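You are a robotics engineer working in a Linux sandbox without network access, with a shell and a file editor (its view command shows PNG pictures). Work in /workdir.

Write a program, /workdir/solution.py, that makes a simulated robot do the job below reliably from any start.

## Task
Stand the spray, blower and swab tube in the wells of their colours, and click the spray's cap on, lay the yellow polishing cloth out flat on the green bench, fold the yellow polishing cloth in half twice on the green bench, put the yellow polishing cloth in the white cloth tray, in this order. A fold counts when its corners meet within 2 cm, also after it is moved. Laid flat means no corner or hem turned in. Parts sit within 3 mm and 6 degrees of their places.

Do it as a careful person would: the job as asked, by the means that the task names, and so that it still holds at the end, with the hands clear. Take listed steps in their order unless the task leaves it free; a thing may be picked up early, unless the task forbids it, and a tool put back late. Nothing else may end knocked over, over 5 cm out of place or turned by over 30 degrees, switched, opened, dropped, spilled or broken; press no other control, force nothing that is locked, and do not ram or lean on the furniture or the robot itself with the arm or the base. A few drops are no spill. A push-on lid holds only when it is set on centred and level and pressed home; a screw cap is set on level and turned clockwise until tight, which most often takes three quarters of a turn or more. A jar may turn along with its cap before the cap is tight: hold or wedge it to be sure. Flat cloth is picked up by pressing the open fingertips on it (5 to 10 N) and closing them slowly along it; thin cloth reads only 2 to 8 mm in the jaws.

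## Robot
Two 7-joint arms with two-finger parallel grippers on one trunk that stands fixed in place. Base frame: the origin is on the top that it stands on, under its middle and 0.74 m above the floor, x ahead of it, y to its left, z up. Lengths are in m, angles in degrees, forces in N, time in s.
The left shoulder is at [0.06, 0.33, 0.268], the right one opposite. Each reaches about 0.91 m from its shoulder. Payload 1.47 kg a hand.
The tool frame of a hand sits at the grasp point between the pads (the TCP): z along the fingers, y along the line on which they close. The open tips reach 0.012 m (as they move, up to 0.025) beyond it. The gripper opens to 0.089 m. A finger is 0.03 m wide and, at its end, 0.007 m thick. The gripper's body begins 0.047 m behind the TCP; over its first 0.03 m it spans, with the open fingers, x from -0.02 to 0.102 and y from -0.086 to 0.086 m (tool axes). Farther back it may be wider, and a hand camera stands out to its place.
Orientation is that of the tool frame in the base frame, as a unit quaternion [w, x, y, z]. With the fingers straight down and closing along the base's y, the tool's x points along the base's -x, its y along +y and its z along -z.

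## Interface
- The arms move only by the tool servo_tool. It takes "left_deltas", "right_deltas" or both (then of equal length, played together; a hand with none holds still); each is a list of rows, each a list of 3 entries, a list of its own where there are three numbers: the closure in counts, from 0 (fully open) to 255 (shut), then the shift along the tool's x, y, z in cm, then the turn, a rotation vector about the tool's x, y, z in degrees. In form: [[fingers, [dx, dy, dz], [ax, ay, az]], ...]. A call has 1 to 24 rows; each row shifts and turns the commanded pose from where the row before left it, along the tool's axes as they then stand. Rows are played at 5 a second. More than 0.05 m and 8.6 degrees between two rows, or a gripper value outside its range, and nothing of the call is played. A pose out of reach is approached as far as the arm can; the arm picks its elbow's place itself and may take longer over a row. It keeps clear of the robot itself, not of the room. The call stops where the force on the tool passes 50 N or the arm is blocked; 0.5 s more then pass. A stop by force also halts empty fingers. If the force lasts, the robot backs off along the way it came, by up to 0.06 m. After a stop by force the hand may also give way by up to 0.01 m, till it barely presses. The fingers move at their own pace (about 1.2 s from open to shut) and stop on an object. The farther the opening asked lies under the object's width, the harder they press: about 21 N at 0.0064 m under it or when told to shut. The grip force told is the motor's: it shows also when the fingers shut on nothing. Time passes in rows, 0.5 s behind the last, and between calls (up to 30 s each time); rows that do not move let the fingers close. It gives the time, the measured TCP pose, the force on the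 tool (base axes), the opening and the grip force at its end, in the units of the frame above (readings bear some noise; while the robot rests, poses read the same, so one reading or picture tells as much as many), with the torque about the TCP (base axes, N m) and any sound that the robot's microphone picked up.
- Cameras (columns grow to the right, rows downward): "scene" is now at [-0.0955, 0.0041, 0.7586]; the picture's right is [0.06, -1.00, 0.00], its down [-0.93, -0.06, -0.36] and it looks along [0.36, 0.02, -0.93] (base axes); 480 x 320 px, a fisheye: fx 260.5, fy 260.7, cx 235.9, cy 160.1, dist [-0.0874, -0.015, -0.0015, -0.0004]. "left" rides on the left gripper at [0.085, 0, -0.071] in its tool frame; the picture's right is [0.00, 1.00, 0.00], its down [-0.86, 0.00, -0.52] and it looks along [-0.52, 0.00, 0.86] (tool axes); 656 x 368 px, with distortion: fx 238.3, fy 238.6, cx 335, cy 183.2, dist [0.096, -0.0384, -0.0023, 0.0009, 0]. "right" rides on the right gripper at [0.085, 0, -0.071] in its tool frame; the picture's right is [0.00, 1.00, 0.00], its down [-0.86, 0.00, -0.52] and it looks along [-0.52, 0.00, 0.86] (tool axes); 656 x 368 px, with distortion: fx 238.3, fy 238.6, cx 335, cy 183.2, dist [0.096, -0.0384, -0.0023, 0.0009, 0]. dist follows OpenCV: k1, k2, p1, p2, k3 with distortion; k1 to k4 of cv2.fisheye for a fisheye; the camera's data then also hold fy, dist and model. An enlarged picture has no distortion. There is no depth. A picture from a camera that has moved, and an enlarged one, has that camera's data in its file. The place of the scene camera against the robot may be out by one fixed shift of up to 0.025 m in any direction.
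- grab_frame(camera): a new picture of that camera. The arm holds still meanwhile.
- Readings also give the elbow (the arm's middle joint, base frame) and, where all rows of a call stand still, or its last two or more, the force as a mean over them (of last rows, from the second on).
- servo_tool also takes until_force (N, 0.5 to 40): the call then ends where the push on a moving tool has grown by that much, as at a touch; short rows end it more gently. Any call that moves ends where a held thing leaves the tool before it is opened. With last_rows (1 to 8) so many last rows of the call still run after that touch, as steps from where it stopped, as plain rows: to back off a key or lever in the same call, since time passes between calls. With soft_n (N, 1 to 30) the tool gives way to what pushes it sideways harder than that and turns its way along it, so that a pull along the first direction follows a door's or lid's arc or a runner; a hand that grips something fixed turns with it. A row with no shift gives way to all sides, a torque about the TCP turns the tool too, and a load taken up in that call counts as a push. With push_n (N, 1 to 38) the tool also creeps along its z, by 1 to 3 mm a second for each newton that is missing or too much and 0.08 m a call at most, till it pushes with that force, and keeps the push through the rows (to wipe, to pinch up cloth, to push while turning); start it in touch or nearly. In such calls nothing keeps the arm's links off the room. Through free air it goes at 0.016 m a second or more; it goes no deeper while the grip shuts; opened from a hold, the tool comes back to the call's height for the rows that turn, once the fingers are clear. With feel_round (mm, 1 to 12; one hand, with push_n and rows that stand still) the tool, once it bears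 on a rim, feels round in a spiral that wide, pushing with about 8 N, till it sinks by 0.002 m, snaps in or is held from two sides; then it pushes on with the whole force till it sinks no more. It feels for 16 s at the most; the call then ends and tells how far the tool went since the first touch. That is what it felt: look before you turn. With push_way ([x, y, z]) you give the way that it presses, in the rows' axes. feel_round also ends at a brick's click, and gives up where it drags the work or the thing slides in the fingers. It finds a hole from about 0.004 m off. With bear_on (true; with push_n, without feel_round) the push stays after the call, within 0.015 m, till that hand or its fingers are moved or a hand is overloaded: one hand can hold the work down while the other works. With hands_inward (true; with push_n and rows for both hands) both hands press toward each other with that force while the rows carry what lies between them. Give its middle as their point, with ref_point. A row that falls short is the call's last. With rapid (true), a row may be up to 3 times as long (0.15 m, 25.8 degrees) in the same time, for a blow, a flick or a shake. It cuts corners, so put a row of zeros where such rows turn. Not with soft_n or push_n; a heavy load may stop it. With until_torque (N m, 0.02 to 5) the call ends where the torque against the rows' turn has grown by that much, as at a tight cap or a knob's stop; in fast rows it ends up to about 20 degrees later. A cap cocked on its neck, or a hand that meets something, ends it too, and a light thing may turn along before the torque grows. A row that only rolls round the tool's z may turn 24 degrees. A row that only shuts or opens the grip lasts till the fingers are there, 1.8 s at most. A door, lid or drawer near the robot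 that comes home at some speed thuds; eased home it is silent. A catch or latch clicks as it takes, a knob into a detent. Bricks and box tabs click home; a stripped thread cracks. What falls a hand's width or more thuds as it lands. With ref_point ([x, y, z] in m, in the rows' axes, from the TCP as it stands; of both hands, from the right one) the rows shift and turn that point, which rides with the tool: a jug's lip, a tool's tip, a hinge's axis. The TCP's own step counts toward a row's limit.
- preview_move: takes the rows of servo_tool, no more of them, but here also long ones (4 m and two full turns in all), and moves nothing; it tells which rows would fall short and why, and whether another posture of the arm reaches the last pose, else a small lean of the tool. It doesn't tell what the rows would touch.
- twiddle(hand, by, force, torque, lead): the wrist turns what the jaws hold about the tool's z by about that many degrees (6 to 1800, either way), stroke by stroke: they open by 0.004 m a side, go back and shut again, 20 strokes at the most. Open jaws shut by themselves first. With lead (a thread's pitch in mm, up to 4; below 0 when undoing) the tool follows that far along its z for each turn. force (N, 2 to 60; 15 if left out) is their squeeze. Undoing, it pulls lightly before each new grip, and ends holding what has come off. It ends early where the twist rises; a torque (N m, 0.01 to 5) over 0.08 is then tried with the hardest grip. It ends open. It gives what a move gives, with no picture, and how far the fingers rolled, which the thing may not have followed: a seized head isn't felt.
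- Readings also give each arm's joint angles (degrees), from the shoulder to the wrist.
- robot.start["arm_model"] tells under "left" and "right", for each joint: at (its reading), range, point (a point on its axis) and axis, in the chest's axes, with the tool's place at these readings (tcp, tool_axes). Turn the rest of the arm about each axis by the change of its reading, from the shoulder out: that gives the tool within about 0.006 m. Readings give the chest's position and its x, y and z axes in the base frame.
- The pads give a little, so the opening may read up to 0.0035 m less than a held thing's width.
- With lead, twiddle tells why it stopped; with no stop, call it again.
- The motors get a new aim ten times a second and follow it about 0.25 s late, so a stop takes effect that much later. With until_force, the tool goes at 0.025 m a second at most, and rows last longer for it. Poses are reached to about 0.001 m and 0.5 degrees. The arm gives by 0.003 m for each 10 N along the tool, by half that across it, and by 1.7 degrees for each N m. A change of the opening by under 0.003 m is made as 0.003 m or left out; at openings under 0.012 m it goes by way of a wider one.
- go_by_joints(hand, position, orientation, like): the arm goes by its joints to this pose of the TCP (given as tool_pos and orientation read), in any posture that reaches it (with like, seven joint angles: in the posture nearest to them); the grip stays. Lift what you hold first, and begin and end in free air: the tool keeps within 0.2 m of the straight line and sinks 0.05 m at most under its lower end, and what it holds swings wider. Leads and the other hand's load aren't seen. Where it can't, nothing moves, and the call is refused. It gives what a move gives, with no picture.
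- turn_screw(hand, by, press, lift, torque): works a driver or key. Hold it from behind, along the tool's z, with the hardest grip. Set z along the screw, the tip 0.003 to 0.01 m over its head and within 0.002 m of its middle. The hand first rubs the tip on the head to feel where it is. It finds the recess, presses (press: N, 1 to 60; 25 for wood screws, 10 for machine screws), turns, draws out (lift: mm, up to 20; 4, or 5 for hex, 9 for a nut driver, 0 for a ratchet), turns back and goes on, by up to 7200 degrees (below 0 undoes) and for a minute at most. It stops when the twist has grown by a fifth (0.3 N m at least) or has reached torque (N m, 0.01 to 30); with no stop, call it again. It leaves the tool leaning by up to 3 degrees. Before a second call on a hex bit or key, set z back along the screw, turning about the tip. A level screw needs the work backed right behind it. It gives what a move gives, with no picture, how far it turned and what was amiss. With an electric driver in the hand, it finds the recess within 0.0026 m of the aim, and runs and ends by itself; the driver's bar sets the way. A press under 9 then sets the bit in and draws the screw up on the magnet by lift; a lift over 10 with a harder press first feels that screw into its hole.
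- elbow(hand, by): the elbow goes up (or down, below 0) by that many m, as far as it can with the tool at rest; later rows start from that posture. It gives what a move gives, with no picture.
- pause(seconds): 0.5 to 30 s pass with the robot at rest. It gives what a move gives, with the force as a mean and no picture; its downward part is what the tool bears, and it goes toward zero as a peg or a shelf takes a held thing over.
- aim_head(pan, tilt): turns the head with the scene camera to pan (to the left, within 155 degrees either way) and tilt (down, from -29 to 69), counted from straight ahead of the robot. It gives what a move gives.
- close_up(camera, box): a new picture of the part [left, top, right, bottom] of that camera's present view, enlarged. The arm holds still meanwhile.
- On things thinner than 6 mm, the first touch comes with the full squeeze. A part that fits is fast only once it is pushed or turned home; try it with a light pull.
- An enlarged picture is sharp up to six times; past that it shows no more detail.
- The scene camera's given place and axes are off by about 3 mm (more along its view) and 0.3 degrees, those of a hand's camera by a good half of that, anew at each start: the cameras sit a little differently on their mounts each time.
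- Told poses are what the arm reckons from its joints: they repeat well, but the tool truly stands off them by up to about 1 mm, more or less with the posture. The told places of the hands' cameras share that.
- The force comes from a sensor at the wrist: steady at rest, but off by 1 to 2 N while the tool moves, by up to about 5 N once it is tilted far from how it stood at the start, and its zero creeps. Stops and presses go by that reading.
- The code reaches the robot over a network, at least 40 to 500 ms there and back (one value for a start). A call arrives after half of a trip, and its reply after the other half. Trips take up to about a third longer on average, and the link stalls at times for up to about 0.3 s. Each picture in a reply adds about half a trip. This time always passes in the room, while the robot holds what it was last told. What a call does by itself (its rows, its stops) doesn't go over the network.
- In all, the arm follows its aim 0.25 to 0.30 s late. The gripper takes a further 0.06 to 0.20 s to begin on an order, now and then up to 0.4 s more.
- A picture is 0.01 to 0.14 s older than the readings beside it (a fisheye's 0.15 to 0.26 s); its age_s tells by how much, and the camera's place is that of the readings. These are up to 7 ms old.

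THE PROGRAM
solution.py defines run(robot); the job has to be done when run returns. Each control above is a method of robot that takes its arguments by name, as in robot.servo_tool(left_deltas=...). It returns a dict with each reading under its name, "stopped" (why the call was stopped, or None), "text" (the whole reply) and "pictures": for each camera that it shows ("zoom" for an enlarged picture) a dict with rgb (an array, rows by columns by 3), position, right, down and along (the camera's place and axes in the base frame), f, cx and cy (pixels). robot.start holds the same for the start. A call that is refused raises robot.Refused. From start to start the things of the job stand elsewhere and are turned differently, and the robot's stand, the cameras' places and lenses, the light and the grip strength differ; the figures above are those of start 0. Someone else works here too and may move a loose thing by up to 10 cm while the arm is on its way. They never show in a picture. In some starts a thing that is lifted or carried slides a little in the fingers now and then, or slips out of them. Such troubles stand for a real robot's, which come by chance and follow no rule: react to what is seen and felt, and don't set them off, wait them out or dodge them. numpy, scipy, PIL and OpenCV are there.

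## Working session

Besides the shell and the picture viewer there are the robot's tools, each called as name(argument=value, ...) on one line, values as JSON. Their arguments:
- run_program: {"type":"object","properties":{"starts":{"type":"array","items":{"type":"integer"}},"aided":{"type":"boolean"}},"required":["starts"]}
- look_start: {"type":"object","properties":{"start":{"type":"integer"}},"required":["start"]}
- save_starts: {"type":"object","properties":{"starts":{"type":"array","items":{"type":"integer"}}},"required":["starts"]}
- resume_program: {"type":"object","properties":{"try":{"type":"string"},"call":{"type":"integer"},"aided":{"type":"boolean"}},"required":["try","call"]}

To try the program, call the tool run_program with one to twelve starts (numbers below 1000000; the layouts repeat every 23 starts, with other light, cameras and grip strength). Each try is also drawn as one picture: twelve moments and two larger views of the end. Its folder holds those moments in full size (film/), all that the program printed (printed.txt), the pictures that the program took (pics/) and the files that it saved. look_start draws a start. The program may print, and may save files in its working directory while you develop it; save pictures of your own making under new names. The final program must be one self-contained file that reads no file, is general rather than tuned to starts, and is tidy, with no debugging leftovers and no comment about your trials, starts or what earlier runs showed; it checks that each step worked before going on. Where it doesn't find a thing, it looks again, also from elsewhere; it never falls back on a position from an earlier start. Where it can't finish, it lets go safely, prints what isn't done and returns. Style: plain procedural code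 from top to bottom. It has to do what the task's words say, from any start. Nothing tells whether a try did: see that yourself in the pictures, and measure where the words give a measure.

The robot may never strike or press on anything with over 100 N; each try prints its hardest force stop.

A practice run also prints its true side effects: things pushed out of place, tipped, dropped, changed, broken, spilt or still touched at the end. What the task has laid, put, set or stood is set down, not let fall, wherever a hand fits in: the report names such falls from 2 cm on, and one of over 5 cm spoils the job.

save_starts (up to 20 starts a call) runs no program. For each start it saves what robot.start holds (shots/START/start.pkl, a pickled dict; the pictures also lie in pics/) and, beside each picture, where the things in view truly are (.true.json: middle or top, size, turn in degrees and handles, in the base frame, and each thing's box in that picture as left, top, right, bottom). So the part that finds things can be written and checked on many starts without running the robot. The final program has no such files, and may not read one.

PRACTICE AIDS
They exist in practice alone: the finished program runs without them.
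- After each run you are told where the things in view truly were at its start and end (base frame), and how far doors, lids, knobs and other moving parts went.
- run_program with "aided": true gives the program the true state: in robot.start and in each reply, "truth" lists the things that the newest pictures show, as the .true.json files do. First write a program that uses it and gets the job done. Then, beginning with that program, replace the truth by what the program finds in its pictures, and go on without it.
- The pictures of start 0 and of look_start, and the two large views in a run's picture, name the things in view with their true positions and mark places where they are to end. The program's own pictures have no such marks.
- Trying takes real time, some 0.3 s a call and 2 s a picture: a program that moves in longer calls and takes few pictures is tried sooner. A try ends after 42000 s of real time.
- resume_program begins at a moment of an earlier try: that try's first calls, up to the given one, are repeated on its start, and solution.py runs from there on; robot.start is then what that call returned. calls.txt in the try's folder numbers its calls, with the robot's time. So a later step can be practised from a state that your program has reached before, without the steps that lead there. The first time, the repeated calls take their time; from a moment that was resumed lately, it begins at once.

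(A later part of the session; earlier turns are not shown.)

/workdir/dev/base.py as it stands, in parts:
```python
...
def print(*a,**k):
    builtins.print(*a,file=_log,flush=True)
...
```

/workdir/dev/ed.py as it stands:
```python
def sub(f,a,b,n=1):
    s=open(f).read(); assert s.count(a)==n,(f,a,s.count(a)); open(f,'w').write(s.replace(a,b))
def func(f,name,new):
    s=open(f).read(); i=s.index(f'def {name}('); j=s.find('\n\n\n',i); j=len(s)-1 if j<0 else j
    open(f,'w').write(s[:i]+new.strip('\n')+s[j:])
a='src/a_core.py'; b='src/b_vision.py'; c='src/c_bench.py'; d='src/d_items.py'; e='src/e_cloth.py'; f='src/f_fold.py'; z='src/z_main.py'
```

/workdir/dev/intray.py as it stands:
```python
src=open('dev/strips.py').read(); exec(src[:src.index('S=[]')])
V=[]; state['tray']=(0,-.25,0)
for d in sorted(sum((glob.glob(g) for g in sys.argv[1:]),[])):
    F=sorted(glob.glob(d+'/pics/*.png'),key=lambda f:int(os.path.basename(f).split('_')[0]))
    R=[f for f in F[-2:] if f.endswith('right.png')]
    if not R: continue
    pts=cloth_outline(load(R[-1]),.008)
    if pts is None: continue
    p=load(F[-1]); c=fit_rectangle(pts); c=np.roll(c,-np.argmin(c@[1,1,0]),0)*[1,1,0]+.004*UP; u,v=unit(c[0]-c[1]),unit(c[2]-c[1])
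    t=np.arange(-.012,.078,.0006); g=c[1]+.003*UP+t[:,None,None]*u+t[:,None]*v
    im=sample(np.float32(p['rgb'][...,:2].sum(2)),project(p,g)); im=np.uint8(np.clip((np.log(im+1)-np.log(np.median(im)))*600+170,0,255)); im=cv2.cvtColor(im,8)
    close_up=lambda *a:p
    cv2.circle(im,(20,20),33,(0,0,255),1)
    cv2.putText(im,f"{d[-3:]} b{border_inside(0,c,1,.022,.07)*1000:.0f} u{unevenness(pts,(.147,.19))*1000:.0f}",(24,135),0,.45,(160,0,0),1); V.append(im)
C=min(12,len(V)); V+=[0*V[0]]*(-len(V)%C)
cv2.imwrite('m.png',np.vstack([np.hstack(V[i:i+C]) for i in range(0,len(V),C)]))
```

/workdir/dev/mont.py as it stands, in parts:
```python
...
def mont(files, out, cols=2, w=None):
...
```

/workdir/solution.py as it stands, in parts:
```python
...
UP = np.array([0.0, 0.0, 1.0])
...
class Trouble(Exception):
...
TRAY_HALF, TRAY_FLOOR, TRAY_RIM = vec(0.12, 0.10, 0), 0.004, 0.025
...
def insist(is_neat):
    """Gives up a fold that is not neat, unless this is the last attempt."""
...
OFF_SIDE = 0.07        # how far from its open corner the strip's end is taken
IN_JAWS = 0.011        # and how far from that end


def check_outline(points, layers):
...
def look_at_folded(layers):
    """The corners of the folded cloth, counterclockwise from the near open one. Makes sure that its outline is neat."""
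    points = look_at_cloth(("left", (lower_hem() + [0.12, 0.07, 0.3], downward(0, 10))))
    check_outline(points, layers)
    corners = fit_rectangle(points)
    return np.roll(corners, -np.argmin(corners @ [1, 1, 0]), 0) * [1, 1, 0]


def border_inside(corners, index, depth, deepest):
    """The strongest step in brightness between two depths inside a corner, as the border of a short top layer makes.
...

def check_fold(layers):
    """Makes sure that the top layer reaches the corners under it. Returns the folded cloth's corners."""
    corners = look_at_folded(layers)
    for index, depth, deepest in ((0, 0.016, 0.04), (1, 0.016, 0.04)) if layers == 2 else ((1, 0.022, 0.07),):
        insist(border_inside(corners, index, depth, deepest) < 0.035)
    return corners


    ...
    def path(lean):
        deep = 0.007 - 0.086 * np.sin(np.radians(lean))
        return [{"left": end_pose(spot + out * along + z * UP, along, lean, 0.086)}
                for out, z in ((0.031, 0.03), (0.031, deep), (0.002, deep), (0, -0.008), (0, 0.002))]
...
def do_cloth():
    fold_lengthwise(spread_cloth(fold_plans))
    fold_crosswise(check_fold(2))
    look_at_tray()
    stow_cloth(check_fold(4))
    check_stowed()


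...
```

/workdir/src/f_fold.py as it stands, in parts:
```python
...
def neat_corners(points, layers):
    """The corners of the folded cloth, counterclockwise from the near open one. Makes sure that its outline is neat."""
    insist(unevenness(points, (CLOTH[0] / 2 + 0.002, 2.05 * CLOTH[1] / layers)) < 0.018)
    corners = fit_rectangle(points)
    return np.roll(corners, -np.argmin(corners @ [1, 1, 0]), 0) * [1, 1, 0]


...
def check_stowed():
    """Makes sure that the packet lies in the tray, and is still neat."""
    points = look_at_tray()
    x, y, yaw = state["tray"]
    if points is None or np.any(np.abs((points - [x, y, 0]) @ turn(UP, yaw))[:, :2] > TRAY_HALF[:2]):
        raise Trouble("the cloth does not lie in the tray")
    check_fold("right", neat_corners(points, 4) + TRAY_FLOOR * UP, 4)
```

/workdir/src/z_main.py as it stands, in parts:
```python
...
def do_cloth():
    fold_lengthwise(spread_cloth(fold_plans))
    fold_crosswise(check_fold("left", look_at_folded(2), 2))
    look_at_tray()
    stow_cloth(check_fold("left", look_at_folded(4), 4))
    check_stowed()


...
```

View /workdir/m.png

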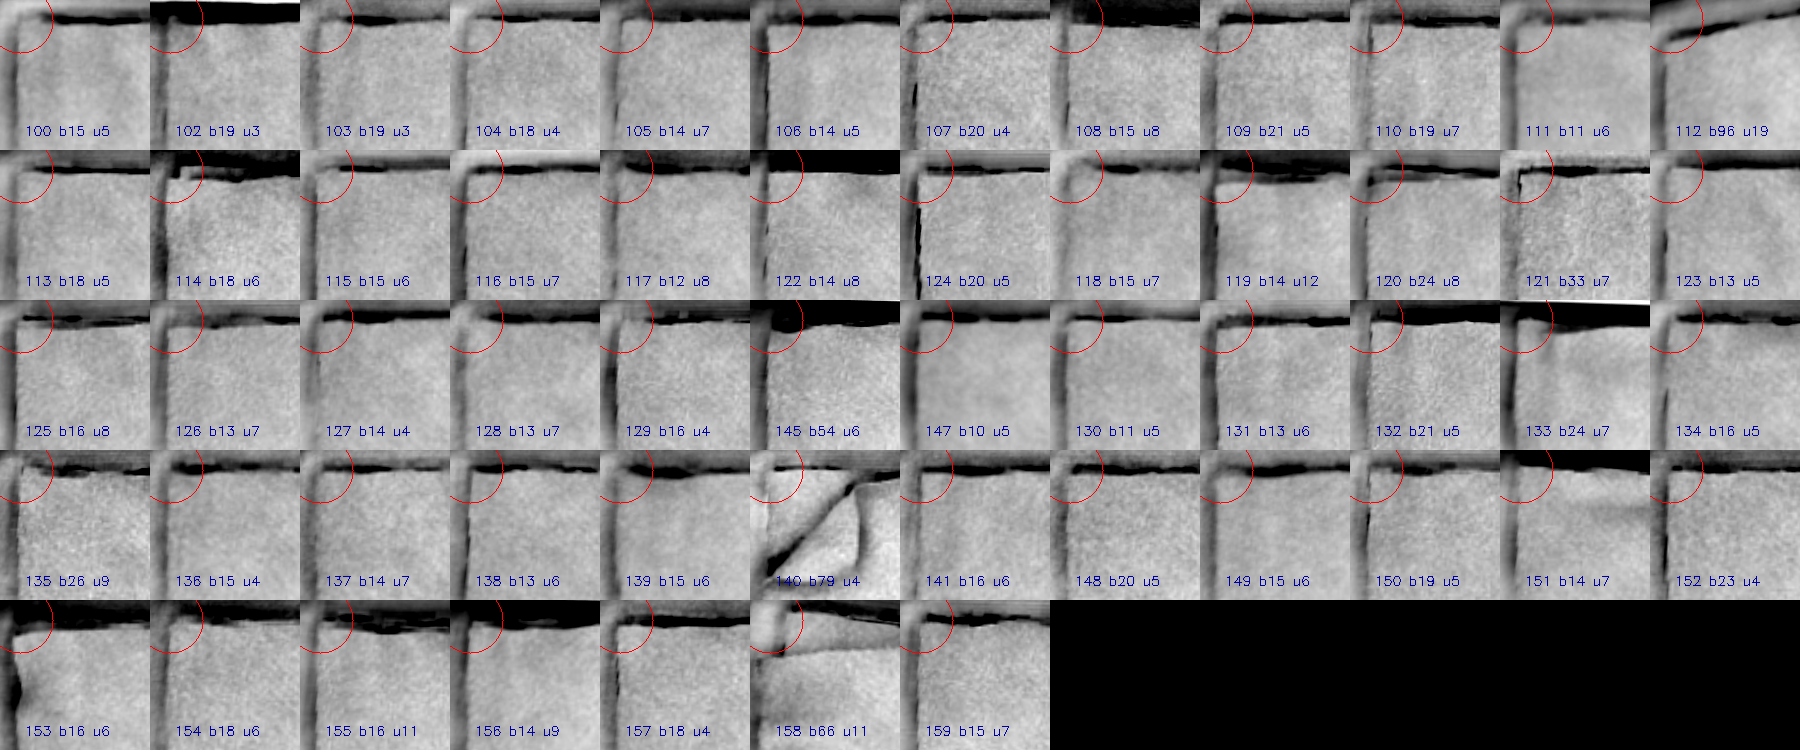

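```bash
cd /workdir; cat > /tmp/ed3.py <<'EOF'
exec(open('dev/ed.py').read())
func(f,'check_fold','''def check_fold(layers):
    """Makes sure that the top layer reaches the corners under it. Returns the folded cloth's corners."""
    corners = look_at_folded(layers)
    for index, depth, deepest in ((0, 0.016, 0.04), (1, 0.016, 0.04)) if layers == 2 else ((1, 0.022, 0.07),):
        insist(border_inside("left", corners, index, depth, deepest) < WEAVE)
    return corners''')
sub(f,'    check_fold("right", neat_corners(points, 4) + TRAY_FLOOR * UP, 4)\n','    insist(border_inside("right", neat_corners(points, 4) + TRAY_FLOOR * UP, 1, 0.025, 0.07) < WEAVE)\n')
sub(f,'IN_JAWS = 0.011        # and how far from that end\n','IN_JAWS = 0.011        # and how far from that end\nWEAVE = 0.035          # the largest step in brightness, as a share, that smooth cloth shows\n')
sub(z,'check_fold("left", look_at_folded(2), 2)','check_fold(2)')
sub(z,'check_fold("left", look_at_folded(4), 4)','check_fold(4)')
EOF
python3 /tmp/ed3.py
sed -i 's/border_inside(0,c,1,.022,.07)/border_inside(0,c,1,.025,.07)/; s/; V.append(im)$/; V.append(im); b=border_inside(0,c,1,.025,.07); b>.028 and print(d,round(b*1000))/' dev/intray.py
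python3 dev/intray.py 'runs/09[147]_start*' 'runs/109_start*' 'runs/11[457]_start*'
cat > dev/lint.py <<'EOF'
import ast,builtins
s=open('solution.py').read(); t=ast.parse(s)
defs={n.name for n in ast.walk(t) if isinstance(n,(ast.FunctionDef,ast.ClassDef))}|{(n.asname or n.name) for n in ast.walk(t) if isinstance(n,ast.alias)}
stores={n.id for n in ast.walk(t) if isinstance(n,ast.Name) and isinstance(n.ctx,ast.Store)}|{a.arg for n in ast.walk(t) if isinstance(n,ast.arguments) for a in n.args+n.kwonlyargs+[x for x in (n.vararg,n.kwarg) if x]}|{n.name for n in ast.walk(t) if isinstance(n,ast.ExceptHandler)}
loads={n.id for n in ast.walk(t) if isinstance(n,ast.Name) and isinstance(n.ctx,ast.Load)}
print('undefined',loads-defs-stores-set(dir(builtins)),'unused',(defs|stores)-loads,'long',[i for i,l in enumerate(s.split('\n')) if len(l)>120])
EOF
cat src/*.py > solution.py; python3 -m py_compile solution.py; python3 dev/lint.py; diff dev/solution_114.py solution.py; cp solution.py dev/solution_118.py; cp -r src dev/src_118
```

```text
runs/094_start112 66
runs/097_start121 33
runs/109_start140 77
runs/115_start158 66
runs/117_start158 109
undefined set() unused {None, '_', 'run'} long []
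1742a1743
> WEAVE = 0.035          # the largest step in brightness, as a share, that smooth cloth shows
1745c1746,1747
< def check_outline(points, layers):
---
> def neat_corners(points, layers):
>     """The corners of the folded cloth, counterclockwise from the near open one. Makes sure that its outline is neat."""
1746a1749,1750
>     corners = fit_rectangle(points)
>     return np.roll(corners, -np.argmin(corners @ [1, 1, 0]), 0) * [1, 1, 0]
1750,1754c1754
<     """The corners of the folded cloth, counterclockwise from the near open one. Makes sure that its outline is neat."""
<     points = look_at_cloth(("left", (lower_hem() + [0.12, 0.07, 0.3], downward(0, 10))))
<     check_outline(points, layers)
<     corners = fit_rectangle(points)
<     return np.roll(corners, -np.argmin(corners @ [1, 1, 0]), 0) * [1, 1, 0]
---
>     return neat_corners(look_at_cloth(("left", (lower_hem() + [0.12, 0.07, 0.3], downward(0, 10)))), layers)
1757c1757
< def border_inside(corners, index, depth, deepest):
---
> def border_inside(hand, corners, index, depth, deepest):
1763c1763
<     picture = close_up("left", corner + deepest * (0.375 * way + np.c_[0.875 * CIRCLE, 0 * CIRCLE[:, 0]]), 2)
---
>     picture = close_up(hand, corner + deepest * (0.375 * way + np.c_[0.875 * CIRCLE, 0 * CIRCLE[:, 0]]), 2)
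1779c1779
<         insist(border_inside(corners, index, depth, deepest) < 0.035)
---
>         insist(border_inside("left", corners, index, depth, deepest) < WEAVE)
1927c1927
<     check_outline(points, 4)
---
>     insist(border_inside("right", neat_corners(points, 4) + TRAY_FLOOR * UP, 1, 0.025, 0.07) < WEAVE)
```

run_program(starts=[160,161,162,163,164,165,166,167,168,169,170,171])

```text
start 160: the program ran to its end; ended at 1134 s after 499 calls; force stops 0; side effects: none; picture: runs/118_start160/film.png
truly, at the start (base frame, m): cleaner spray middle [0.569, -0.364, 0.055], turned 28.0 degrees; dust blower middle [0.422, -0.403, 0.063], turned 28.0 degrees; swab tube middle [0.178, -0.277, 0.045], turned 138.0 degrees; spray cap middle [0.501, -0.374, 0.015], turned -35.0 degrees; yellow polishing cloth middle [0.297, 0.14, 0.019], its own corners [[0.353, 0.09, 0.001], [0.406, 0.147, 0.013], [0.221, 0.222, 0.001], [0.261, 0.034, 0.001]], 22% lying open; green bench top [0.21, 0.0, 0.0], turned 90.0 degrees; white cloth tray top [0.43, -0.22, 0.004], turned 90.0 degrees; white cloth tray middle [0.43, -0.22, 0.013], turned 90.0 degrees
truly, at the end (base frame, m): cleaner spray middle [0.24, -0.25, 0.06], turned 28.0 degrees; dust blower middle [0.24, -0.185, 0.068], turned 27.0 degrees; swab tube middle [0.24, -0.125, 0.05], turned -87.0 degrees; spray cap middle [0.24, -0.25, 0.106], turned -51.0 degrees; yellow polishing cloth middle [0.432, -0.223, 0.008], its own corners [[0.516, -0.296, 0.016], [0.519, -0.29, 0.011], [0.523, -0.29, 0.006], [0.522, -0.286, 0.005]], 27% lying open; green bench top [0.21, 0.0, 0.0], turned 90.0 degrees; white cloth tray top [0.43, -0.22, 0.004], turned 90.0 degrees; red test lead middle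 [0.258, 0.61, 0.003]; red plug middle [0.131, 0.584, 0.006], turned 90.0 degrees; yellow test lead middle [0.258, 0.726, 0.003]; red plug middle [0.131, 0.636, 0.006], turned 90.0 degrees; yellow plug middle [0.134, 0.7, 0.006], turned 90.0 degrees; white cloth tray middle [0.43, -0.22, 0.013], turned 90.0 degrees; yellow plug middle [0.134, 0.752, 0.006], turned 90.0 degrees

start 161: the program ran to its end; ended at 645 s after 335 calls; force stops 0; side effects: none; picture: runs/118_start161/film.png
truly, at the start (base frame, m): cleaner spray middle [0.187, -0.299, 0.055], turned -18.0 degrees; dust blower middle [0.369, -0.332, 0.063], turned -144.0 degrees; swab tube middle [0.44, -0.323, 0.045], turned -63.0 degrees; spray cap middle [0.25, -0.308, 0.015], turned 83.0 degrees; yellow polishing cloth middle [0.266, 0.229, 0.017], its own corners [[0.305, 0.191, 0.001], [0.375, 0.208, 0.018], [0.203, 0.335, 0.002], [0.173, 0.137, 0.001]], 25% lying open; green bench top [0.21, 0.05, 0.0], turned 90.0 degrees; white cloth tray top [0.43, -0.17, 0.004], turned 90.0 degrees; white cloth tray middle [0.43, -0.17, 0.013], turned 90.0 degrees
truly, at the end (base frame, m): cleaner spray middle [0.24, -0.2, 0.06], turned -18.0 degrees; dust blower middle [0.241, -0.136, 0.068], turned -144.0 degrees; swab tube middle [0.239, -0.075, 0.05], turned -33.0 degrees; spray cap middle [0.24, -0.2, 0.106], turned 81.0 degrees; yellow polishing cloth middle [0.433, -0.172, 0.008], its own corners [[0.522, -0.243, 0.009], [0.524, -0.242, 0.008], [0.525, -0.24, 0.006], [0.521, -0.242, 0.005]], 27% lying open; green bench top [0.21, 0.05, 0.0], turned 90.0 degrees; white cloth tray top [0.43, -0.17, 0.004], turned 90.0 degrees; red test lead middle [0.258, 0.66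, 0.003]; red plug middle [0.131, 0.634, 0.006], turned 90.0 degrees; red plug middle [0.131, 0.686, 0.006], turned 90.0 degrees; yellow test lead middle [0.258, 0.776, 0.003]; yellow plug middle [0.134, 0.75, 0.006], turned 90.0 degrees; white cloth tray middle [0.43, -0.17, 0.013], turned 90.0 degrees; yellow plug middle [0.134, 0.802, 0.006], turned 90.0 degrees

start 162: the program ran to its end; ended at 502 s after 286 calls; force stops 0; side effects: none; picture: runs/118_start162/film.png
truly, at the start (base frame, m): cleaner spray middle [0.275, -0.362, 0.055], turned 29.0 degrees; dust blower middle [0.118, -0.224, 0.063], turned -90.0 degrees; swab tube middle [0.587, -0.326, 0.045], turned -157.0 degrees; spray cap middle [0.51, -0.358, 0.015], turned -42.0 degrees; yellow polishing cloth middle [0.262, 0.199, 0.02], its own corners [[0.325, 0.157, 0.001], [0.372, 0.218, 0.014], [0.195, 0.275, 0.001], [0.24, 0.071, 0.003]], 23% lying open; green bench top [0.21, 0.05, 0.0], turned 90.0 degrees; white cloth tray top [0.43, -0.17, 0.004], turned 90.0 degrees; white cloth tray middle [0.43, -0.17, 0.013], turned 90.0 degrees
truly, at the end (base frame, m): cleaner spray middle [0.241, -0.2, 0.06], turned 29.0 degrees; dust blower middle [0.24, -0.135, 0.068], turned -91.0 degrees; swab tube middle [0.24, -0.074, 0.05], turned -128.0 degrees; spray cap middle [0.241, -0.2, 0.106], turned -41.0 degrees; yellow polishing cloth middle [0.432, -0.172, 0.008], its own corners [[0.522, -0.236, 0.007], [0.521, -0.241, 0.005], [0.519, -0.242, 0.012], [0.52, -0.246, 0.01]], 26% lying open; green bench top [0.21, 0.05, 0.0], turned 90.0 degrees; white cloth tray top [0.43, -0.17, 0.004], turned 90.0 degrees; red test lead middle [0.258, 0.66, 0.003]; red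 plug middle [0.131, 0.634, 0.006], turned 90.0 degrees; red plug middle [0.131, 0.686, 0.006], turned 90.0 degrees; yellow test lead middle [0.258, 0.776, 0.003]; yellow plug middle [0.134, 0.75, 0.006], turned 90.0 degrees; white cloth tray middle [0.43, -0.17, 0.013], turned 90.0 degrees; yellow plug middle [0.134, 0.802, 0.006], turned 90.0 degrees

start 163: the program ran to its end; ended at 605 s after 295 calls; force stops 0; side effects: none; picture: runs/118_start163/film.png
truly, at the start (base frame, m): dust blower middle [0.295, -0.39, 0.063], turned 153.0 degrees; swab tube middle [0.532, -0.383, 0.045], turned 157.0 degrees; spray cap middle [0.069, -0.17, 0.015], turned -158.0 degrees; yellow polishing cloth middle [0.242, 0.122, 0.019], its own corners [[0.308, 0.08, 0.001], [0.344, 0.151, 0.007], [0.171, 0.181, 0.011], [0.197, 0.02, 0.001]], 20% lying open; green bench top [0.21, 0.0, 0.0], turned 90.0 degrees; white cloth tray top [0.43, -0.22, 0.004], turned 90.0 degrees; white cloth tray middle [0.43, -0.22, 0.013], turned 90.0 degrees
truly, at the end (base frame, m): cleaner spray middle [0.239, -0.25, 0.06], turned -100.0 degrees; dust blower middle [0.241, -0.186, 0.068], turned 153.0 degrees; swab tube middle [0.24, -0.125, 0.05], turned -170.0 degrees; spray cap middle [0.239, -0.25, 0.106], turned -161.0 degrees; yellow polishing cloth middle [0.44, -0.223, 0.008], its own corners [[0.532, -0.293, 0.006], [0.528, -0.293, 0.005], [0.526, -0.292, 0.01], [0.526, -0.294, 0.008]], 26% lying open; green bench top [0.21, 0.0, 0.0], turned 90.0 degrees; white cloth tray top [0.43, -0.22, 0.004], turned 90.0 degrees; red test lead middle [0.258, 0.61, 0.003]; red plug middle [0.131, 0.584, 0.006], turned 90.0 degrees; yellow test lead middle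 [0.258, 0.726, 0.003]; red plug middle [0.131, 0.636, 0.006], turned 90.0 degrees; yellow plug middle [0.134, 0.7, 0.006], turned 90.0 degrees; white cloth tray middle [0.43, -0.22, 0.013], turned 90.0 degrees; yellow plug middle [0.134, 0.752, 0.006], turned 90.0 degrees

start 164: the program ran to its end; ended at 664 s after 350 calls; force stops 0; side effects: none; picture: runs/118_start164/film.png
truly, at the start (base frame, m): cleaner spray middle [0.374, -0.37, 0.055], turned 68.0 degrees; dust blower middle [0.547, -0.373, 0.063], turned 29.0 degrees; swab tube middle [0.453, -0.38, 0.045], turned 74.0 degrees; spray cap middle [0.191, -0.333, 0.015], turned 112.0 degrees; yellow polishing cloth middle [0.308, 0.209, 0.018], its own corners [[0.354, 0.169, 0.001], [0.425, 0.195, 0.016], [0.244, 0.293, 0.001], [0.226, 0.107, 0.001]], 25% lying open; green bench top [0.21, 0.0, 0.0], turned 90.0 degrees; white cloth tray top [0.43, -0.22, 0.004], turned 90.0 degrees; white cloth tray middle [0.43, -0.22, 0.013], turned 90.0 degrees
truly, at the end (base frame, m): cleaner spray middle [0.24, -0.249, 0.06], turned 68.0 degrees; dust blower middle [0.241, -0.185, 0.068], turned 29.0 degrees; swab tube middle [0.24, -0.126, 0.05], turned 104.0 degrees; spray cap middle [0.24, -0.249, 0.106], turned 127.0 degrees; yellow polishing cloth middle [0.432, -0.219, 0.009], its own corners [[0.522, -0.289, 0.01], [0.52, -0.289, 0.013], [0.522, -0.29, 0.005], [0.523, -0.284, 0.006]], 26% lying open; green bench top [0.21, 0.0, 0.0], turned 90.0 degrees; white cloth tray top [0.43, -0.22, 0.004], turned 90.0 degrees; red test lead middle [0.258, 0.61, 0.003]; red plug middle [0.131, 0.584, 0.006], turned 90.0 degrees; yellow test lead middle [0.258, 0.726, 0.003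]; red plug middle [0.131, 0.636, 0.006], turned 90.0 degrees; yellow plug middle [0.134, 0.7, 0.006], turned 90.0 degrees; white cloth tray middle [0.43, -0.22, 0.013], turned 90.0 degrees; yellow plug middle [0.134, 0.752, 0.006], turned 90.0 degrees

start 165: the program ran to its end; ended at 3030 s after 1354 calls; force stops 0; side effects: none; picture: runs/118_start165/film.png
truly, at the start (base frame, m): cleaner spray middle [0.206, -0.367, 0.055], turned 13.0 degrees; dust blower middle [0.444, -0.379, 0.063], turned -36.0 degrees; swab tube middle [0.188, -0.285, 0.045], turned -39.0 degrees; spray cap middle [0.548, -0.372, 0.015], turned 70.0 degrees; yellow polishing cloth middle [0.316, 0.126, 0.017], its own corners [[0.398, 0.088, 0.001], [0.425, 0.158, 0.005], [0.233, 0.17, 0.002], [0.275, 0.018, 0.001]], 26% lying open; green bench top [0.21, 0.0, 0.0], turned 90.0 degrees; white cloth tray top [0.43, -0.22, 0.004], turned 90.0 degrees; white cloth tray middle [0.43, -0.22, 0.013], turned 90.0 degrees
truly, at the end (base frame, m): cleaner spray middle [0.24, -0.25, 0.06], turned 29.0 degrees; dust blower middle [0.241, -0.187, 0.068], turned -102.0 degrees; swab tube middle [0.241, -0.126, 0.05], turned 96.0 degrees; spray cap middle [0.24, -0.25, 0.106], turned 61.0 degrees; yellow polishing cloth middle [0.437, -0.219, 0.008], its own corners [[0.523, -0.29, 0.008], [0.526, -0.289, 0.012], [0.524, -0.293, 0.012], [0.518, -0.286, 0.024]], 26% lying open; green bench top [0.21, 0.0, 0.0], turned 90.0 degrees; white cloth tray top [0.43, -0.22, 0.004], turned 90.0 degrees; red test lead middle [0.258, 0.61, 0.003]; red plug middle [0.131, 0.584, 0.006], turned 90.0 degrees; yellow test lead middle [0.258, 0.726, 0.003]; red plug middle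 [0.131, 0.636, 0.006], turned 90.0 degrees; yellow plug middle [0.134, 0.7, 0.006], turned 90.0 degrees; white cloth tray middle [0.43, -0.22, 0.013], turned 90.0 degrees; yellow plug middle [0.134, 0.752, 0.006], turned 90.0 degrees
truly, parts that move: door lever turns from 0 (shut) to 40 (open) degrees: -0 at the start, -0 to -0 on the way, -0 at the end

start 166: the program ran to its end; ended at 1012 s after 517 calls; force stops 0; side effects: none; picture: runs/118_start166/film.png
truly, at the start (base frame, m): cleaner spray middle [0.353, -0.315, 0.055], turned 83.0 degrees; dust blower middle [0.189, -0.307, 0.063], turned 161.0 degrees; swab tube middle [0.276, -0.327, 0.045], turned -108.0 degrees; spray cap middle [0.097, -0.135, 0.015], turned -118.0 degrees; yellow polishing cloth middle [0.328, 0.218, 0.021], its own corners [[0.364, 0.17, 0.001], [0.43, 0.197, 0.02], [0.275, 0.28, 0.003], [0.276, 0.119, 0.001]], 22% lying open; green bench top [0.21, 0.05, 0.0], turned 90.0 degrees; white cloth tray top [0.43, -0.17, 0.004], turned 90.0 degrees; white cloth tray middle [0.43, -0.17, 0.013], turned 90.0 degrees
truly, at the end (base frame, m): cleaner spray middle [0.24, -0.2, 0.06], turned 82.0 degrees; dust blower middle [0.241, -0.136, 0.068], turned 161.0 degrees; swab tube middle [0.24, -0.076, 0.05], turned -48.0 degrees; spray cap middle [0.24, -0.2, 0.106], turned -118.0 degrees; yellow polishing cloth middle [0.438, -0.171, 0.008], its own corners [[0.527, -0.245, 0.013], [0.521, -0.242, 0.023], [0.526, -0.241, 0.005], [0.525, -0.243, 0.01]], 26% lying open; green bench top [0.21, 0.05, 0.0], turned 90.0 degrees; white cloth tray top [0.43, -0.17, 0.004], turned 90.0 degrees; red test lead middle [0.258, 0.66, 0.003]; red plug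 middle [0.131, 0.634, 0.006], turned 90.0 degrees; red plug middle [0.131, 0.686, 0.006], turned 90.0 degrees; yellow test lead middle [0.258, 0.776, 0.003]; yellow plug middle [0.134, 0.75, 0.006], turned 90.0 degrees; white cloth tray middle [0.43, -0.17, 0.013], turned 90.0 degrees; yellow plug middle [0.134, 0.802, 0.006], turned 90.0 degrees

start 167: the program ran to its end; ended at 573 s after 260 calls; force stops 0; side effects: none; picture: runs/118_start167/film.png
truly, at the start (base frame, m): dust blower middle [0.416, -0.375, 0.063], turned 36.0 degrees; swab tube middle [0.543, -0.376, 0.045], turned 139.0 degrees; spray cap middle [0.155, -0.214, 0.015], turned -44.0 degrees; yellow polishing cloth middle [0.298, 0.138, 0.019], its own corners [[0.346, 0.118, 0.001], [0.392, 0.181, 0.006], [0.191, 0.151, 0.003], [0.254, 0.013, 0.001]], 25% lying open; green bench top [0.21, 0.0, 0.0], turned 90.0 degrees; white cloth tray top [0.43, -0.22, 0.004], turned 90.0 degrees; white cloth tray middle [0.43, -0.22, 0.013], turned 90.0 degrees
truly, at the end (base frame, m): cleaner spray middle [0.241, -0.25, 0.06], turned 164.0 degrees; dust blower middle [0.24, -0.186, 0.068], turned 37.0 degrees; swab tube middle [0.24, -0.126, 0.05], turned 169.0 degrees; spray cap middle [0.241, -0.25, 0.106], turned -74.0 degrees; yellow polishing cloth middle [0.438, -0.221, 0.008], its own corners [[0.528, -0.293, 0.008], [0.526, -0.29, 0.015], [0.529, -0.288, 0.005], [0.53, -0.286, 0.007]], 26% lying open; green bench top [0.21, 0.0, 0.0], turned 90.0 degrees; white cloth tray top [0.43, -0.22, 0.004], turned 90.0 degrees; red test lead middle [0.258, 0.61, 0.003]; red plug middle [0.131, 0.584, 0.006], turned 90.0 degrees; yellow test lead middle [0.258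, 0.726, 0.003]; red plug middle [0.131, 0.636, 0.006], turned 90.0 degrees; yellow plug middle [0.134, 0.7, 0.006], turned 90.0 degrees; white cloth tray middle [0.43, -0.22, 0.013], turned 90.0 degrees; yellow plug middle [0.134, 0.752, 0.006], turned 90.0 degrees

start 168: the program ran to its end; ended at 751 s after 351 calls; force stops 0; side effects: none; picture: runs/118_start168/film.png
truly, at the start (base frame, m): cleaner spray middle [0.221, -0.389, 0.055], turned -165.0 degrees; dust blower middle [0.318, -0.434, 0.063], turned 100.0 degrees; swab tube middle [0.41, -0.426, 0.045], turned -177.0 degrees; spray cap middle [0.473, -0.419, 0.015], turned -123.0 degrees; yellow polishing cloth middle [0.186, 0.088, 0.017], its own corners [[0.227, 0.046, 0.001], [0.296, 0.068, 0.018], [0.121, 0.181, 0.002], [0.093, -0.009, 0.001]], 26% lying open; green bench top [0.16, -0.05, 0.0], turned 90.0 degrees; white cloth tray top [0.38, -0.27, 0.004], turned 90.0 degrees; white cloth tray middle [0.38, -0.27, 0.013], turned 90.0 degrees
truly, at the end (base frame, m): cleaner spray middle [0.191, -0.3, 0.06], turned -165.0 degrees; dust blower middle [0.19, -0.235, 0.068], turned 100.0 degrees; swab tube middle [0.19, -0.175, 0.05], turned -133.0 degrees; spray cap middle [0.191, -0.3, 0.106], turned -78.0 degrees; yellow polishing cloth middle [0.389, -0.27, 0.008], its own corners [[0.481, -0.336, 0.007], [0.477, -0.34, 0.005], [0.473, -0.344, 0.012], [0.474, -0.344, 0.007]], 26% lying open; green bench top [0.16, -0.05, 0.0], turned 90.0 degrees; white cloth tray top [0.38, -0.27, 0.004], turned 90.0 degrees; red test lead middle [0.208, 0.56, 0.003]; yellow test lead middle [0.208, 0.676, 0.003]; white cloth tray middle [0.38, -0.27, 0.013], turned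 90.0 degrees; red plug middle [0.081, 0.534, 0.006], turned 90.0 degrees; red plug middle [0.081, 0.586, 0.006], turned 90.0 degrees; yellow plug middle [0.084, 0.65, 0.006], turned 90.0 degrees; yellow plug middle [0.084, 0.702, 0.006], turned 90.0 degrees

start 169: the program ran to its end; ended at 642 s after 303 calls; force stops 0; side effects: none; picture: runs/118_start169/film.png
truly, at the start (base frame, m): cleaner spray middle [0.206, -0.312, 0.055], turned 63.0 degrees; dust blower middle [0.328, -0.324, 0.063], turned -52.0 degrees; swab tube middle [0.465, -0.325, 0.045], turned -62.0 degrees; spray cap middle [0.138, -0.251, 0.015], turned 120.0 degrees; yellow polishing cloth middle [0.368, 0.213, 0.02], its own corners [[0.439, 0.17, 0.001], [0.473, 0.241, 0.009], [0.273, 0.253, 0.001], [0.362, 0.115, 0.001]], 23% lying open; green bench top [0.21, 0.05, 0.0], turned 90.0 degrees; white cloth tray top [0.43, -0.17, 0.004], turned 90.0 degrees; white cloth tray middle [0.43, -0.17, 0.013], turned 90.0 degrees
truly, at the end (base frame, m): cleaner spray middle [0.24, -0.199, 0.06], turned 62.0 degrees; dust blower middle [0.241, -0.137, 0.068], turned -52.0 degrees; swab tube middle [0.241, -0.075, 0.05], turned -32.0 degrees; spray cap middle [0.24, -0.199, 0.106], turned 120.0 degrees; yellow polishing cloth middle [0.439, -0.172, 0.008], its own corners [[0.53, -0.243, 0.007], [0.529, -0.239, 0.012], [0.528, -0.24, 0.005], [0.53, -0.237, 0.006]], 26% lying open; green bench top [0.21, 0.05, 0.0], turned 90.0 degrees; white cloth tray top [0.43, -0.17, 0.004], turned 90.0 degrees; red test lead middle [0.258, 0.66, 0.003]; red plug middle [0.131, 0.634, 0.006], turned 90.0 degrees; red plug middle [0.131, 0.686, 0.006], turned 90.0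 degrees; yellow test lead middle [0.258, 0.776, 0.003]; yellow plug middle [0.134, 0.75, 0.006], turned 90.0 degrees; white cloth tray middle [0.43, -0.17, 0.013], turned 90.0 degrees; yellow plug middle [0.134, 0.802, 0.006], turned 90.0 degrees

start 170: the program ran to its end; ended at 617 s after 337 calls; force stops 0; side effects: none; picture: runs/118_start170/film.png
truly, at the start (base frame, m): cleaner spray middle [0.203, -0.342, 0.055], turned -89.0 degrees; dust blower middle [0.344, -0.393, 0.063], turned -61.0 degrees; swab tube middle [0.261, -0.39, 0.045], turned -66.0 degrees; spray cap middle [0.014, -0.199, 0.015], turned 40.0 degrees; yellow polishing cloth middle [0.216, 0.13, 0.019], its own corners [[0.243, 0.078, 0.001], [0.318, 0.108, 0.011], [0.146, 0.215, 0.003], [0.12, 0.033, 0.001]], 24% lying open; green bench top [0.16, 0.0, 0.0], turned 90.0 degrees; white cloth tray top [0.38, -0.22, 0.004], turned 90.0 degrees; white cloth tray middle [0.38, -0.22, 0.013], turned 90.0 degrees; door lever middle [-0.272, -0.611, 0.281], turned to -0.0 degrees (shut 0.0, open 40.0); door middle [-0.272, -0.9, 0.259], turned to 0.0 degrees (shut 0.0, open 100.0)
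truly, at the end (base frame, m): cleaner spray middle [0.191, -0.25, 0.06], turned -89.0 degrees; dust blower middle [0.19, -0.185, 0.068], turned -61.0 degrees; swab tube middle [0.191, -0.124, 0.05], turned 9.0 degrees; spray cap middle [0.191, -0.25, 0.106], turned 40.0 degrees; yellow polishing cloth middle [0.388, -0.22, 0.008], its own corners [[0.479, -0.291, 0.009], [0.477, -0.289, 0.005], [0.474, -0.291, 0.014], [0.476, -0.293, 0.01]], 26% lying open; green bench top [0.16, 0.0, 0.0], turned 90.0 degrees; white cloth tray top [0.38, -0.22, 0.004], turned 90.0 degrees; red test lead middle [0.208, 0.61, 0.003]; yellow test lead middle [0.208, 0.726, 0.003]; red plug middle [0.081, 0.584, 0.006], turned 90.0 degrees; red plug middle [0.081, 0.636, 0.006], turned 90.0 degrees; white cloth tray middle [0.38, -0.22, 0.013], turned 90.0 degrees; yellow plug middle [0.084, 0.7, 0.006], turned 90.0 degrees; yellow plug middle [0.084, 0.752, 0.006], turned 90.0 degrees
truly, parts that move: door lever turns from 0 (shut) to 40 (open) degrees: -0 at the start, -0 to -0 on the way, -0 at the end; door turns from 0 (shut) to 100 (open) degrees: 0 at the start, 0 to 0 on the way, 0 at the end

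start 171: the program ran to its end; ended at 632 s after 327 calls; force stops 0; side effects: none; picture: runs/118_start171/film.png
truly, at the start (base frame, m): cleaner spray middle [0.314, -0.363, 0.055], turned -36.0 degrees; dust blower middle [0.551, -0.38, 0.063], turned -41.0 degrees; swab tube middle [0.482, -0.378, 0.045], turned -113.0 degrees; spray cap middle [0.38, -0.385, 0.015], turned -95.0 degrees; yellow polishing cloth middle [0.341, 0.171, 0.017], its own corners [[0.399, 0.141, 0.001], [0.453, 0.197, 0.004], [0.281, 0.252, 0.001], [0.294, 0.036, 0.002]], 26% lying open; green bench top [0.21, 0.0, 0.0], turned 90.0 degrees; white cloth tray top [0.43, -0.22, 0.004], turned 90.0 degrees; white cloth tray middle [0.43, -0.22, 0.013], turned 90.0 degrees
truly, at the end (base frame, m): cleaner spray middle [0.241, -0.249, 0.06], turned -36.0 degrees; dust blower middle [0.24, -0.186, 0.068], turned -41.0 degrees; swab tube middle [0.241, -0.125, 0.05], turned -84.0 degrees; spray cap middle [0.241, -0.249, 0.106], turned -95.0 degrees; yellow polishing cloth middle [0.437, -0.22, 0.008], its own corners [[0.522, -0.296, 0.009], [0.526, -0.293, 0.008], [0.525, -0.29, 0.007], [0.525, -0.286, 0.005]], 26% lying open; green bench top [0.21, 0.0, 0.0], turned 90.0 degrees; white cloth tray top [0.43, -0.22, 0.004], turned 90.0 degrees; red test lead middle [0.258, 0.61, 0.003]; red plug middle [0.131, 0.584, 0.006], turned 90.0 degrees; yellow test lead middle [0.258, 0.726, 0.003]; red plug middle [0.131, 0.636, 0.006], turned 90.0 degrees; yellow plug middle [0.134, 0.7, 0.006], turned 90.0 degrees; white cloth tray middle [0.43, -0.22, 0.013], turned 90.0 degrees; yellow plug middle [0.134, 0.752, 0.006], turned 90.0 degrees
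```

```bash
cd /workdir; cmp solution.py dev/solution_118.py && cmp solution.py runs/118_start171/solution.py && echo same; wc -c runs/118_start*/printed.txt | tail -1; python3 - <<'EOF'
import numpy as np,glob,os
from scipy.spatial.distance import pdist
C={160:[[516,296,16],[519,290,11],[523,290,6],[522,286,5]],161:[[522,243,9],[524,242,8],[525,240,6],[521,242,5]],162:[[522,236,7],[521,241,5],[519,242,12],[520,246,10]],163:[[532,293,6],[528,293,5],[526,292,10],[526,294,8]],164:[[522,289,10],[520,289,13],[522,290,5],[523,284,6]],165:[[523,290,8],[526,289,12],[524,293,12],[518,286,24]],166:[[527,245,13],[521,242,23],[526,241,5],[525,243,10]],167:[[528,293,8],[526,290,15],[529,288,5],[530,286,7]],168:[[481,336,7],[477,340,5],[473,344,12],[474,344,7]],169:[[530,243,7],[529,239,12],[528,240,5],[530,237,6]],170:[[479,291,9],[477,289,5],[474,291,14],[476,293,10]],171:[[522,296,9],[526,293,8],[525,290,7],[525,286,5]]}
print({k:round(float(pdist(v).max()),1) for k,v in C.items()})
L=[sorted(glob.glob(d+'/pics/*right.png'),key=lambda f:int(os.path.basename(f).split('_')[0]))[-1] for d in sorted(glob.glob('runs/118_start*'))]
os.system('python3 dev/mont.py m.png 4 450 '+' '.join(L))
EOF
grep -nE "open\(|pickle|imwrite|truth|TODO|start [0-9]|trial" solution.py; ls runs/118_start165 runs/118_start165/film; awk '{$1=$2=$3="";print}' runs/118_start*/calls.txt | sort | uniq -c; grep -n "def put_home" -B75 -A32 src/d_items.py
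```

```text
same
0 total
{160: 16.0, 161: 5.2, 162: 10.6, 163: 7.3, 164: 9.1, 165: 17.2, 166: 18.7, 167: 10.6, 168: 12.4, 169: 7.1, 170: 9.7, 171: 11.2}
1170:def share_open(points):
1531:                           - (0, 0.2, 0.9 if share_open(points) > 0.65 else np.inf)[again], a, b))
1552:    pairs = [] if afresh and share_open(points) < 0.65 else rank_pairs(points, released)
1553:    for a, b in pairs + (hems_of(fit_rectangle(points)) if share_open(points) > 0.8 else []):
runs/118_start165:
calls.txt
film
film.png
pics
printed.txt
solution.py

runs/118_start165/film:
00_0s.png
01_74s.png
02_137s.png
03_271s.png
04_532s.png
05_812s.png
06_1003s.png
07_1372s.png
08_1880s.png
09_2441s.png
10_2706s.png
11_3030s.png
    520    close_up
    116    elbow
    802    go_by_joints
    587    grab_frame
      2    pause
   3187    servo_tool
309-        lower_to(hand, goal)
310-    return pose_of(hand)[0][2] - goal[0][2] < 0.02
311-
312-
313-def set_cap_on(hand, goal, feel):
314-    """Sets the held cap on the spray, and presses as hard as the grip allows. Returns whether it went on."""
315-    if lower_to(hand, goal) > 0.019 and feel:
316-        press_down(hand, 8, feel_round=4)
317-    if pose_of(hand)[0][2] - goal[0][2] < 0.019 and is_holding(hand):
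318-        press_till_click(hand, (10, 16, 22))
319-    return pose_of(hand)[0][2] - goal[0][2] < 0.009 or state["clicked"]
320-
321-
322-def click_cap(hand):
323-    """Presses on the cap with shut fingertips, unless it has clicked already."""
324-    axes = pose_of(hand)[1]
325-    tip = vec(-0.014 * np.clip(10 * axes[2, 0], -1, 1), 0, FINGER_REACH)
326-    for _ in range(3):
327-        if not state["clicked"]:
328-            touch = home_of("cap")[0] + THINGS["cap"]["height"] * UP - axes @ tip, axes
329-            set_opening([hand], 0)
330-            move({hand: shifted(touch, 0.02 * UP)}, step=0.02)
331-            lower_to(hand, touch)
332-            press_till_click(hand, (10, 16, 22, 28, 33, 38, 38, 38))
333-            glide({hand: approach(hand, touch)[1]}, step=0.02)
334-    if not state["clicked"]:
335-        state["doubts"].append("the cap was pressed on, but no click was heard")
336-
337-
338-def transfer(name, plan, feel):
339-    """Takes a thing to the place of a plan, else back to where it was. Returns whether it may have got there."""
340-    hand, grip = plan["hand"], pick_up(name, plan)
341-    place, route = state["things"].get(name), None
342-    if grip:
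343-        held, width = in_tool(grip, place), grip_of(name, place)[1]
344-        goal = set_pose(held, plan["goal"], plan["goal_yaw"])
345-        route = carry_route(hand, name, grip, goal, held, width, bench_posts(but=name))
346-    if route is None:
347-        set_opening([hand], np.clip(reading(hand, "width") + 0.014, plan["opening"], OPEN))
348-        return False
349-    state["clicked"] = False
350-    there = carry(hand, route)
351-    if there and plan["home"]:
352-        goal = line_up(hand, name, goal)
353-        there = is_holding(hand) and (set_cap_on(hand, goal, feel) if name == "cap" else insert(hand, goal, feel))
354-    elif there:
355-        lower_to(hand, goal)
356-    if not is_holding(hand):
357-        there, place = norm((pose_of(hand)[0] - goal[0])[:2]) < 0.015, None
358-    elif not there:
359-        here = pose_of(hand)[0]
360-        done = min(range(len(route)), key=lambda k: norm(route[k][0] - here))
361-        if carry(hand, [shifted(pose, 0.01 * UP) for pose in route[done::-1]]):
362-            lower_to(hand, grip)
363-    set_opening([hand], width + 0.014)
364-    if there or place:
365-        state["things"][name] = plan["goal"] if there else place
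366-    else:
367-        del state["things"][name]
368-    return there
369-
370-
371-def is_home(hand, name):
372-    """Backs a hand away, and tells whether it sees a thing's upper band where that is when the thing is in place."""
373-    foot, way = home_of(name)[0], approach(hand, pose_of(hand))
374-    for poses in (way[2:0:-1], way[:1]):
375-        move(*({hand: pose} for pose in poses))
376-        picture = close_up(hand, thing_points(name, (foot, UP)), 25)
377-        for loose in (0, 0.011) if name == "cap" and not state["clicked"] else (0,):
378-            score, found = fit(picture, lambda v: thing_parts(name, foot + [*v, loose])[-1:], [0, 0], [0.002] * 2)
379-            if score > 0.28 and norm(found) < 0.008:
380-                return True
381-    return False
382-
383-
384:def put_home(name):
385-    """Stands a thing in its place, finding and taking it anew whenever it has moved or slipped."""
386-    for count in range(14):
387-        if name not in state["things"]:
388-            command("pause", seconds=2)
389-            search_for(name)
390-        plan = choose_transfer(name) if state["things"][name][1][2] > 0.5 else None
391-        if plan is None and not look_again(name):
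392-            del state["things"][name]
393-            continue
394-        plan = plan or choose_transfer(name)
395-        if plan is None:
396-            drag_clear(name)
397-        elif transfer(name, plan, feel=count % 3 == 2) and plan["home"]:
398-            if is_home(plan["hand"], name):
399-                if name == "cap":
400-                    click_cap(plan["hand"])
401-                state["done"].append(name)
402-                return
403-            del state["things"][name]
404-    raise Trouble(f"the {name} could not be put in its place")
```

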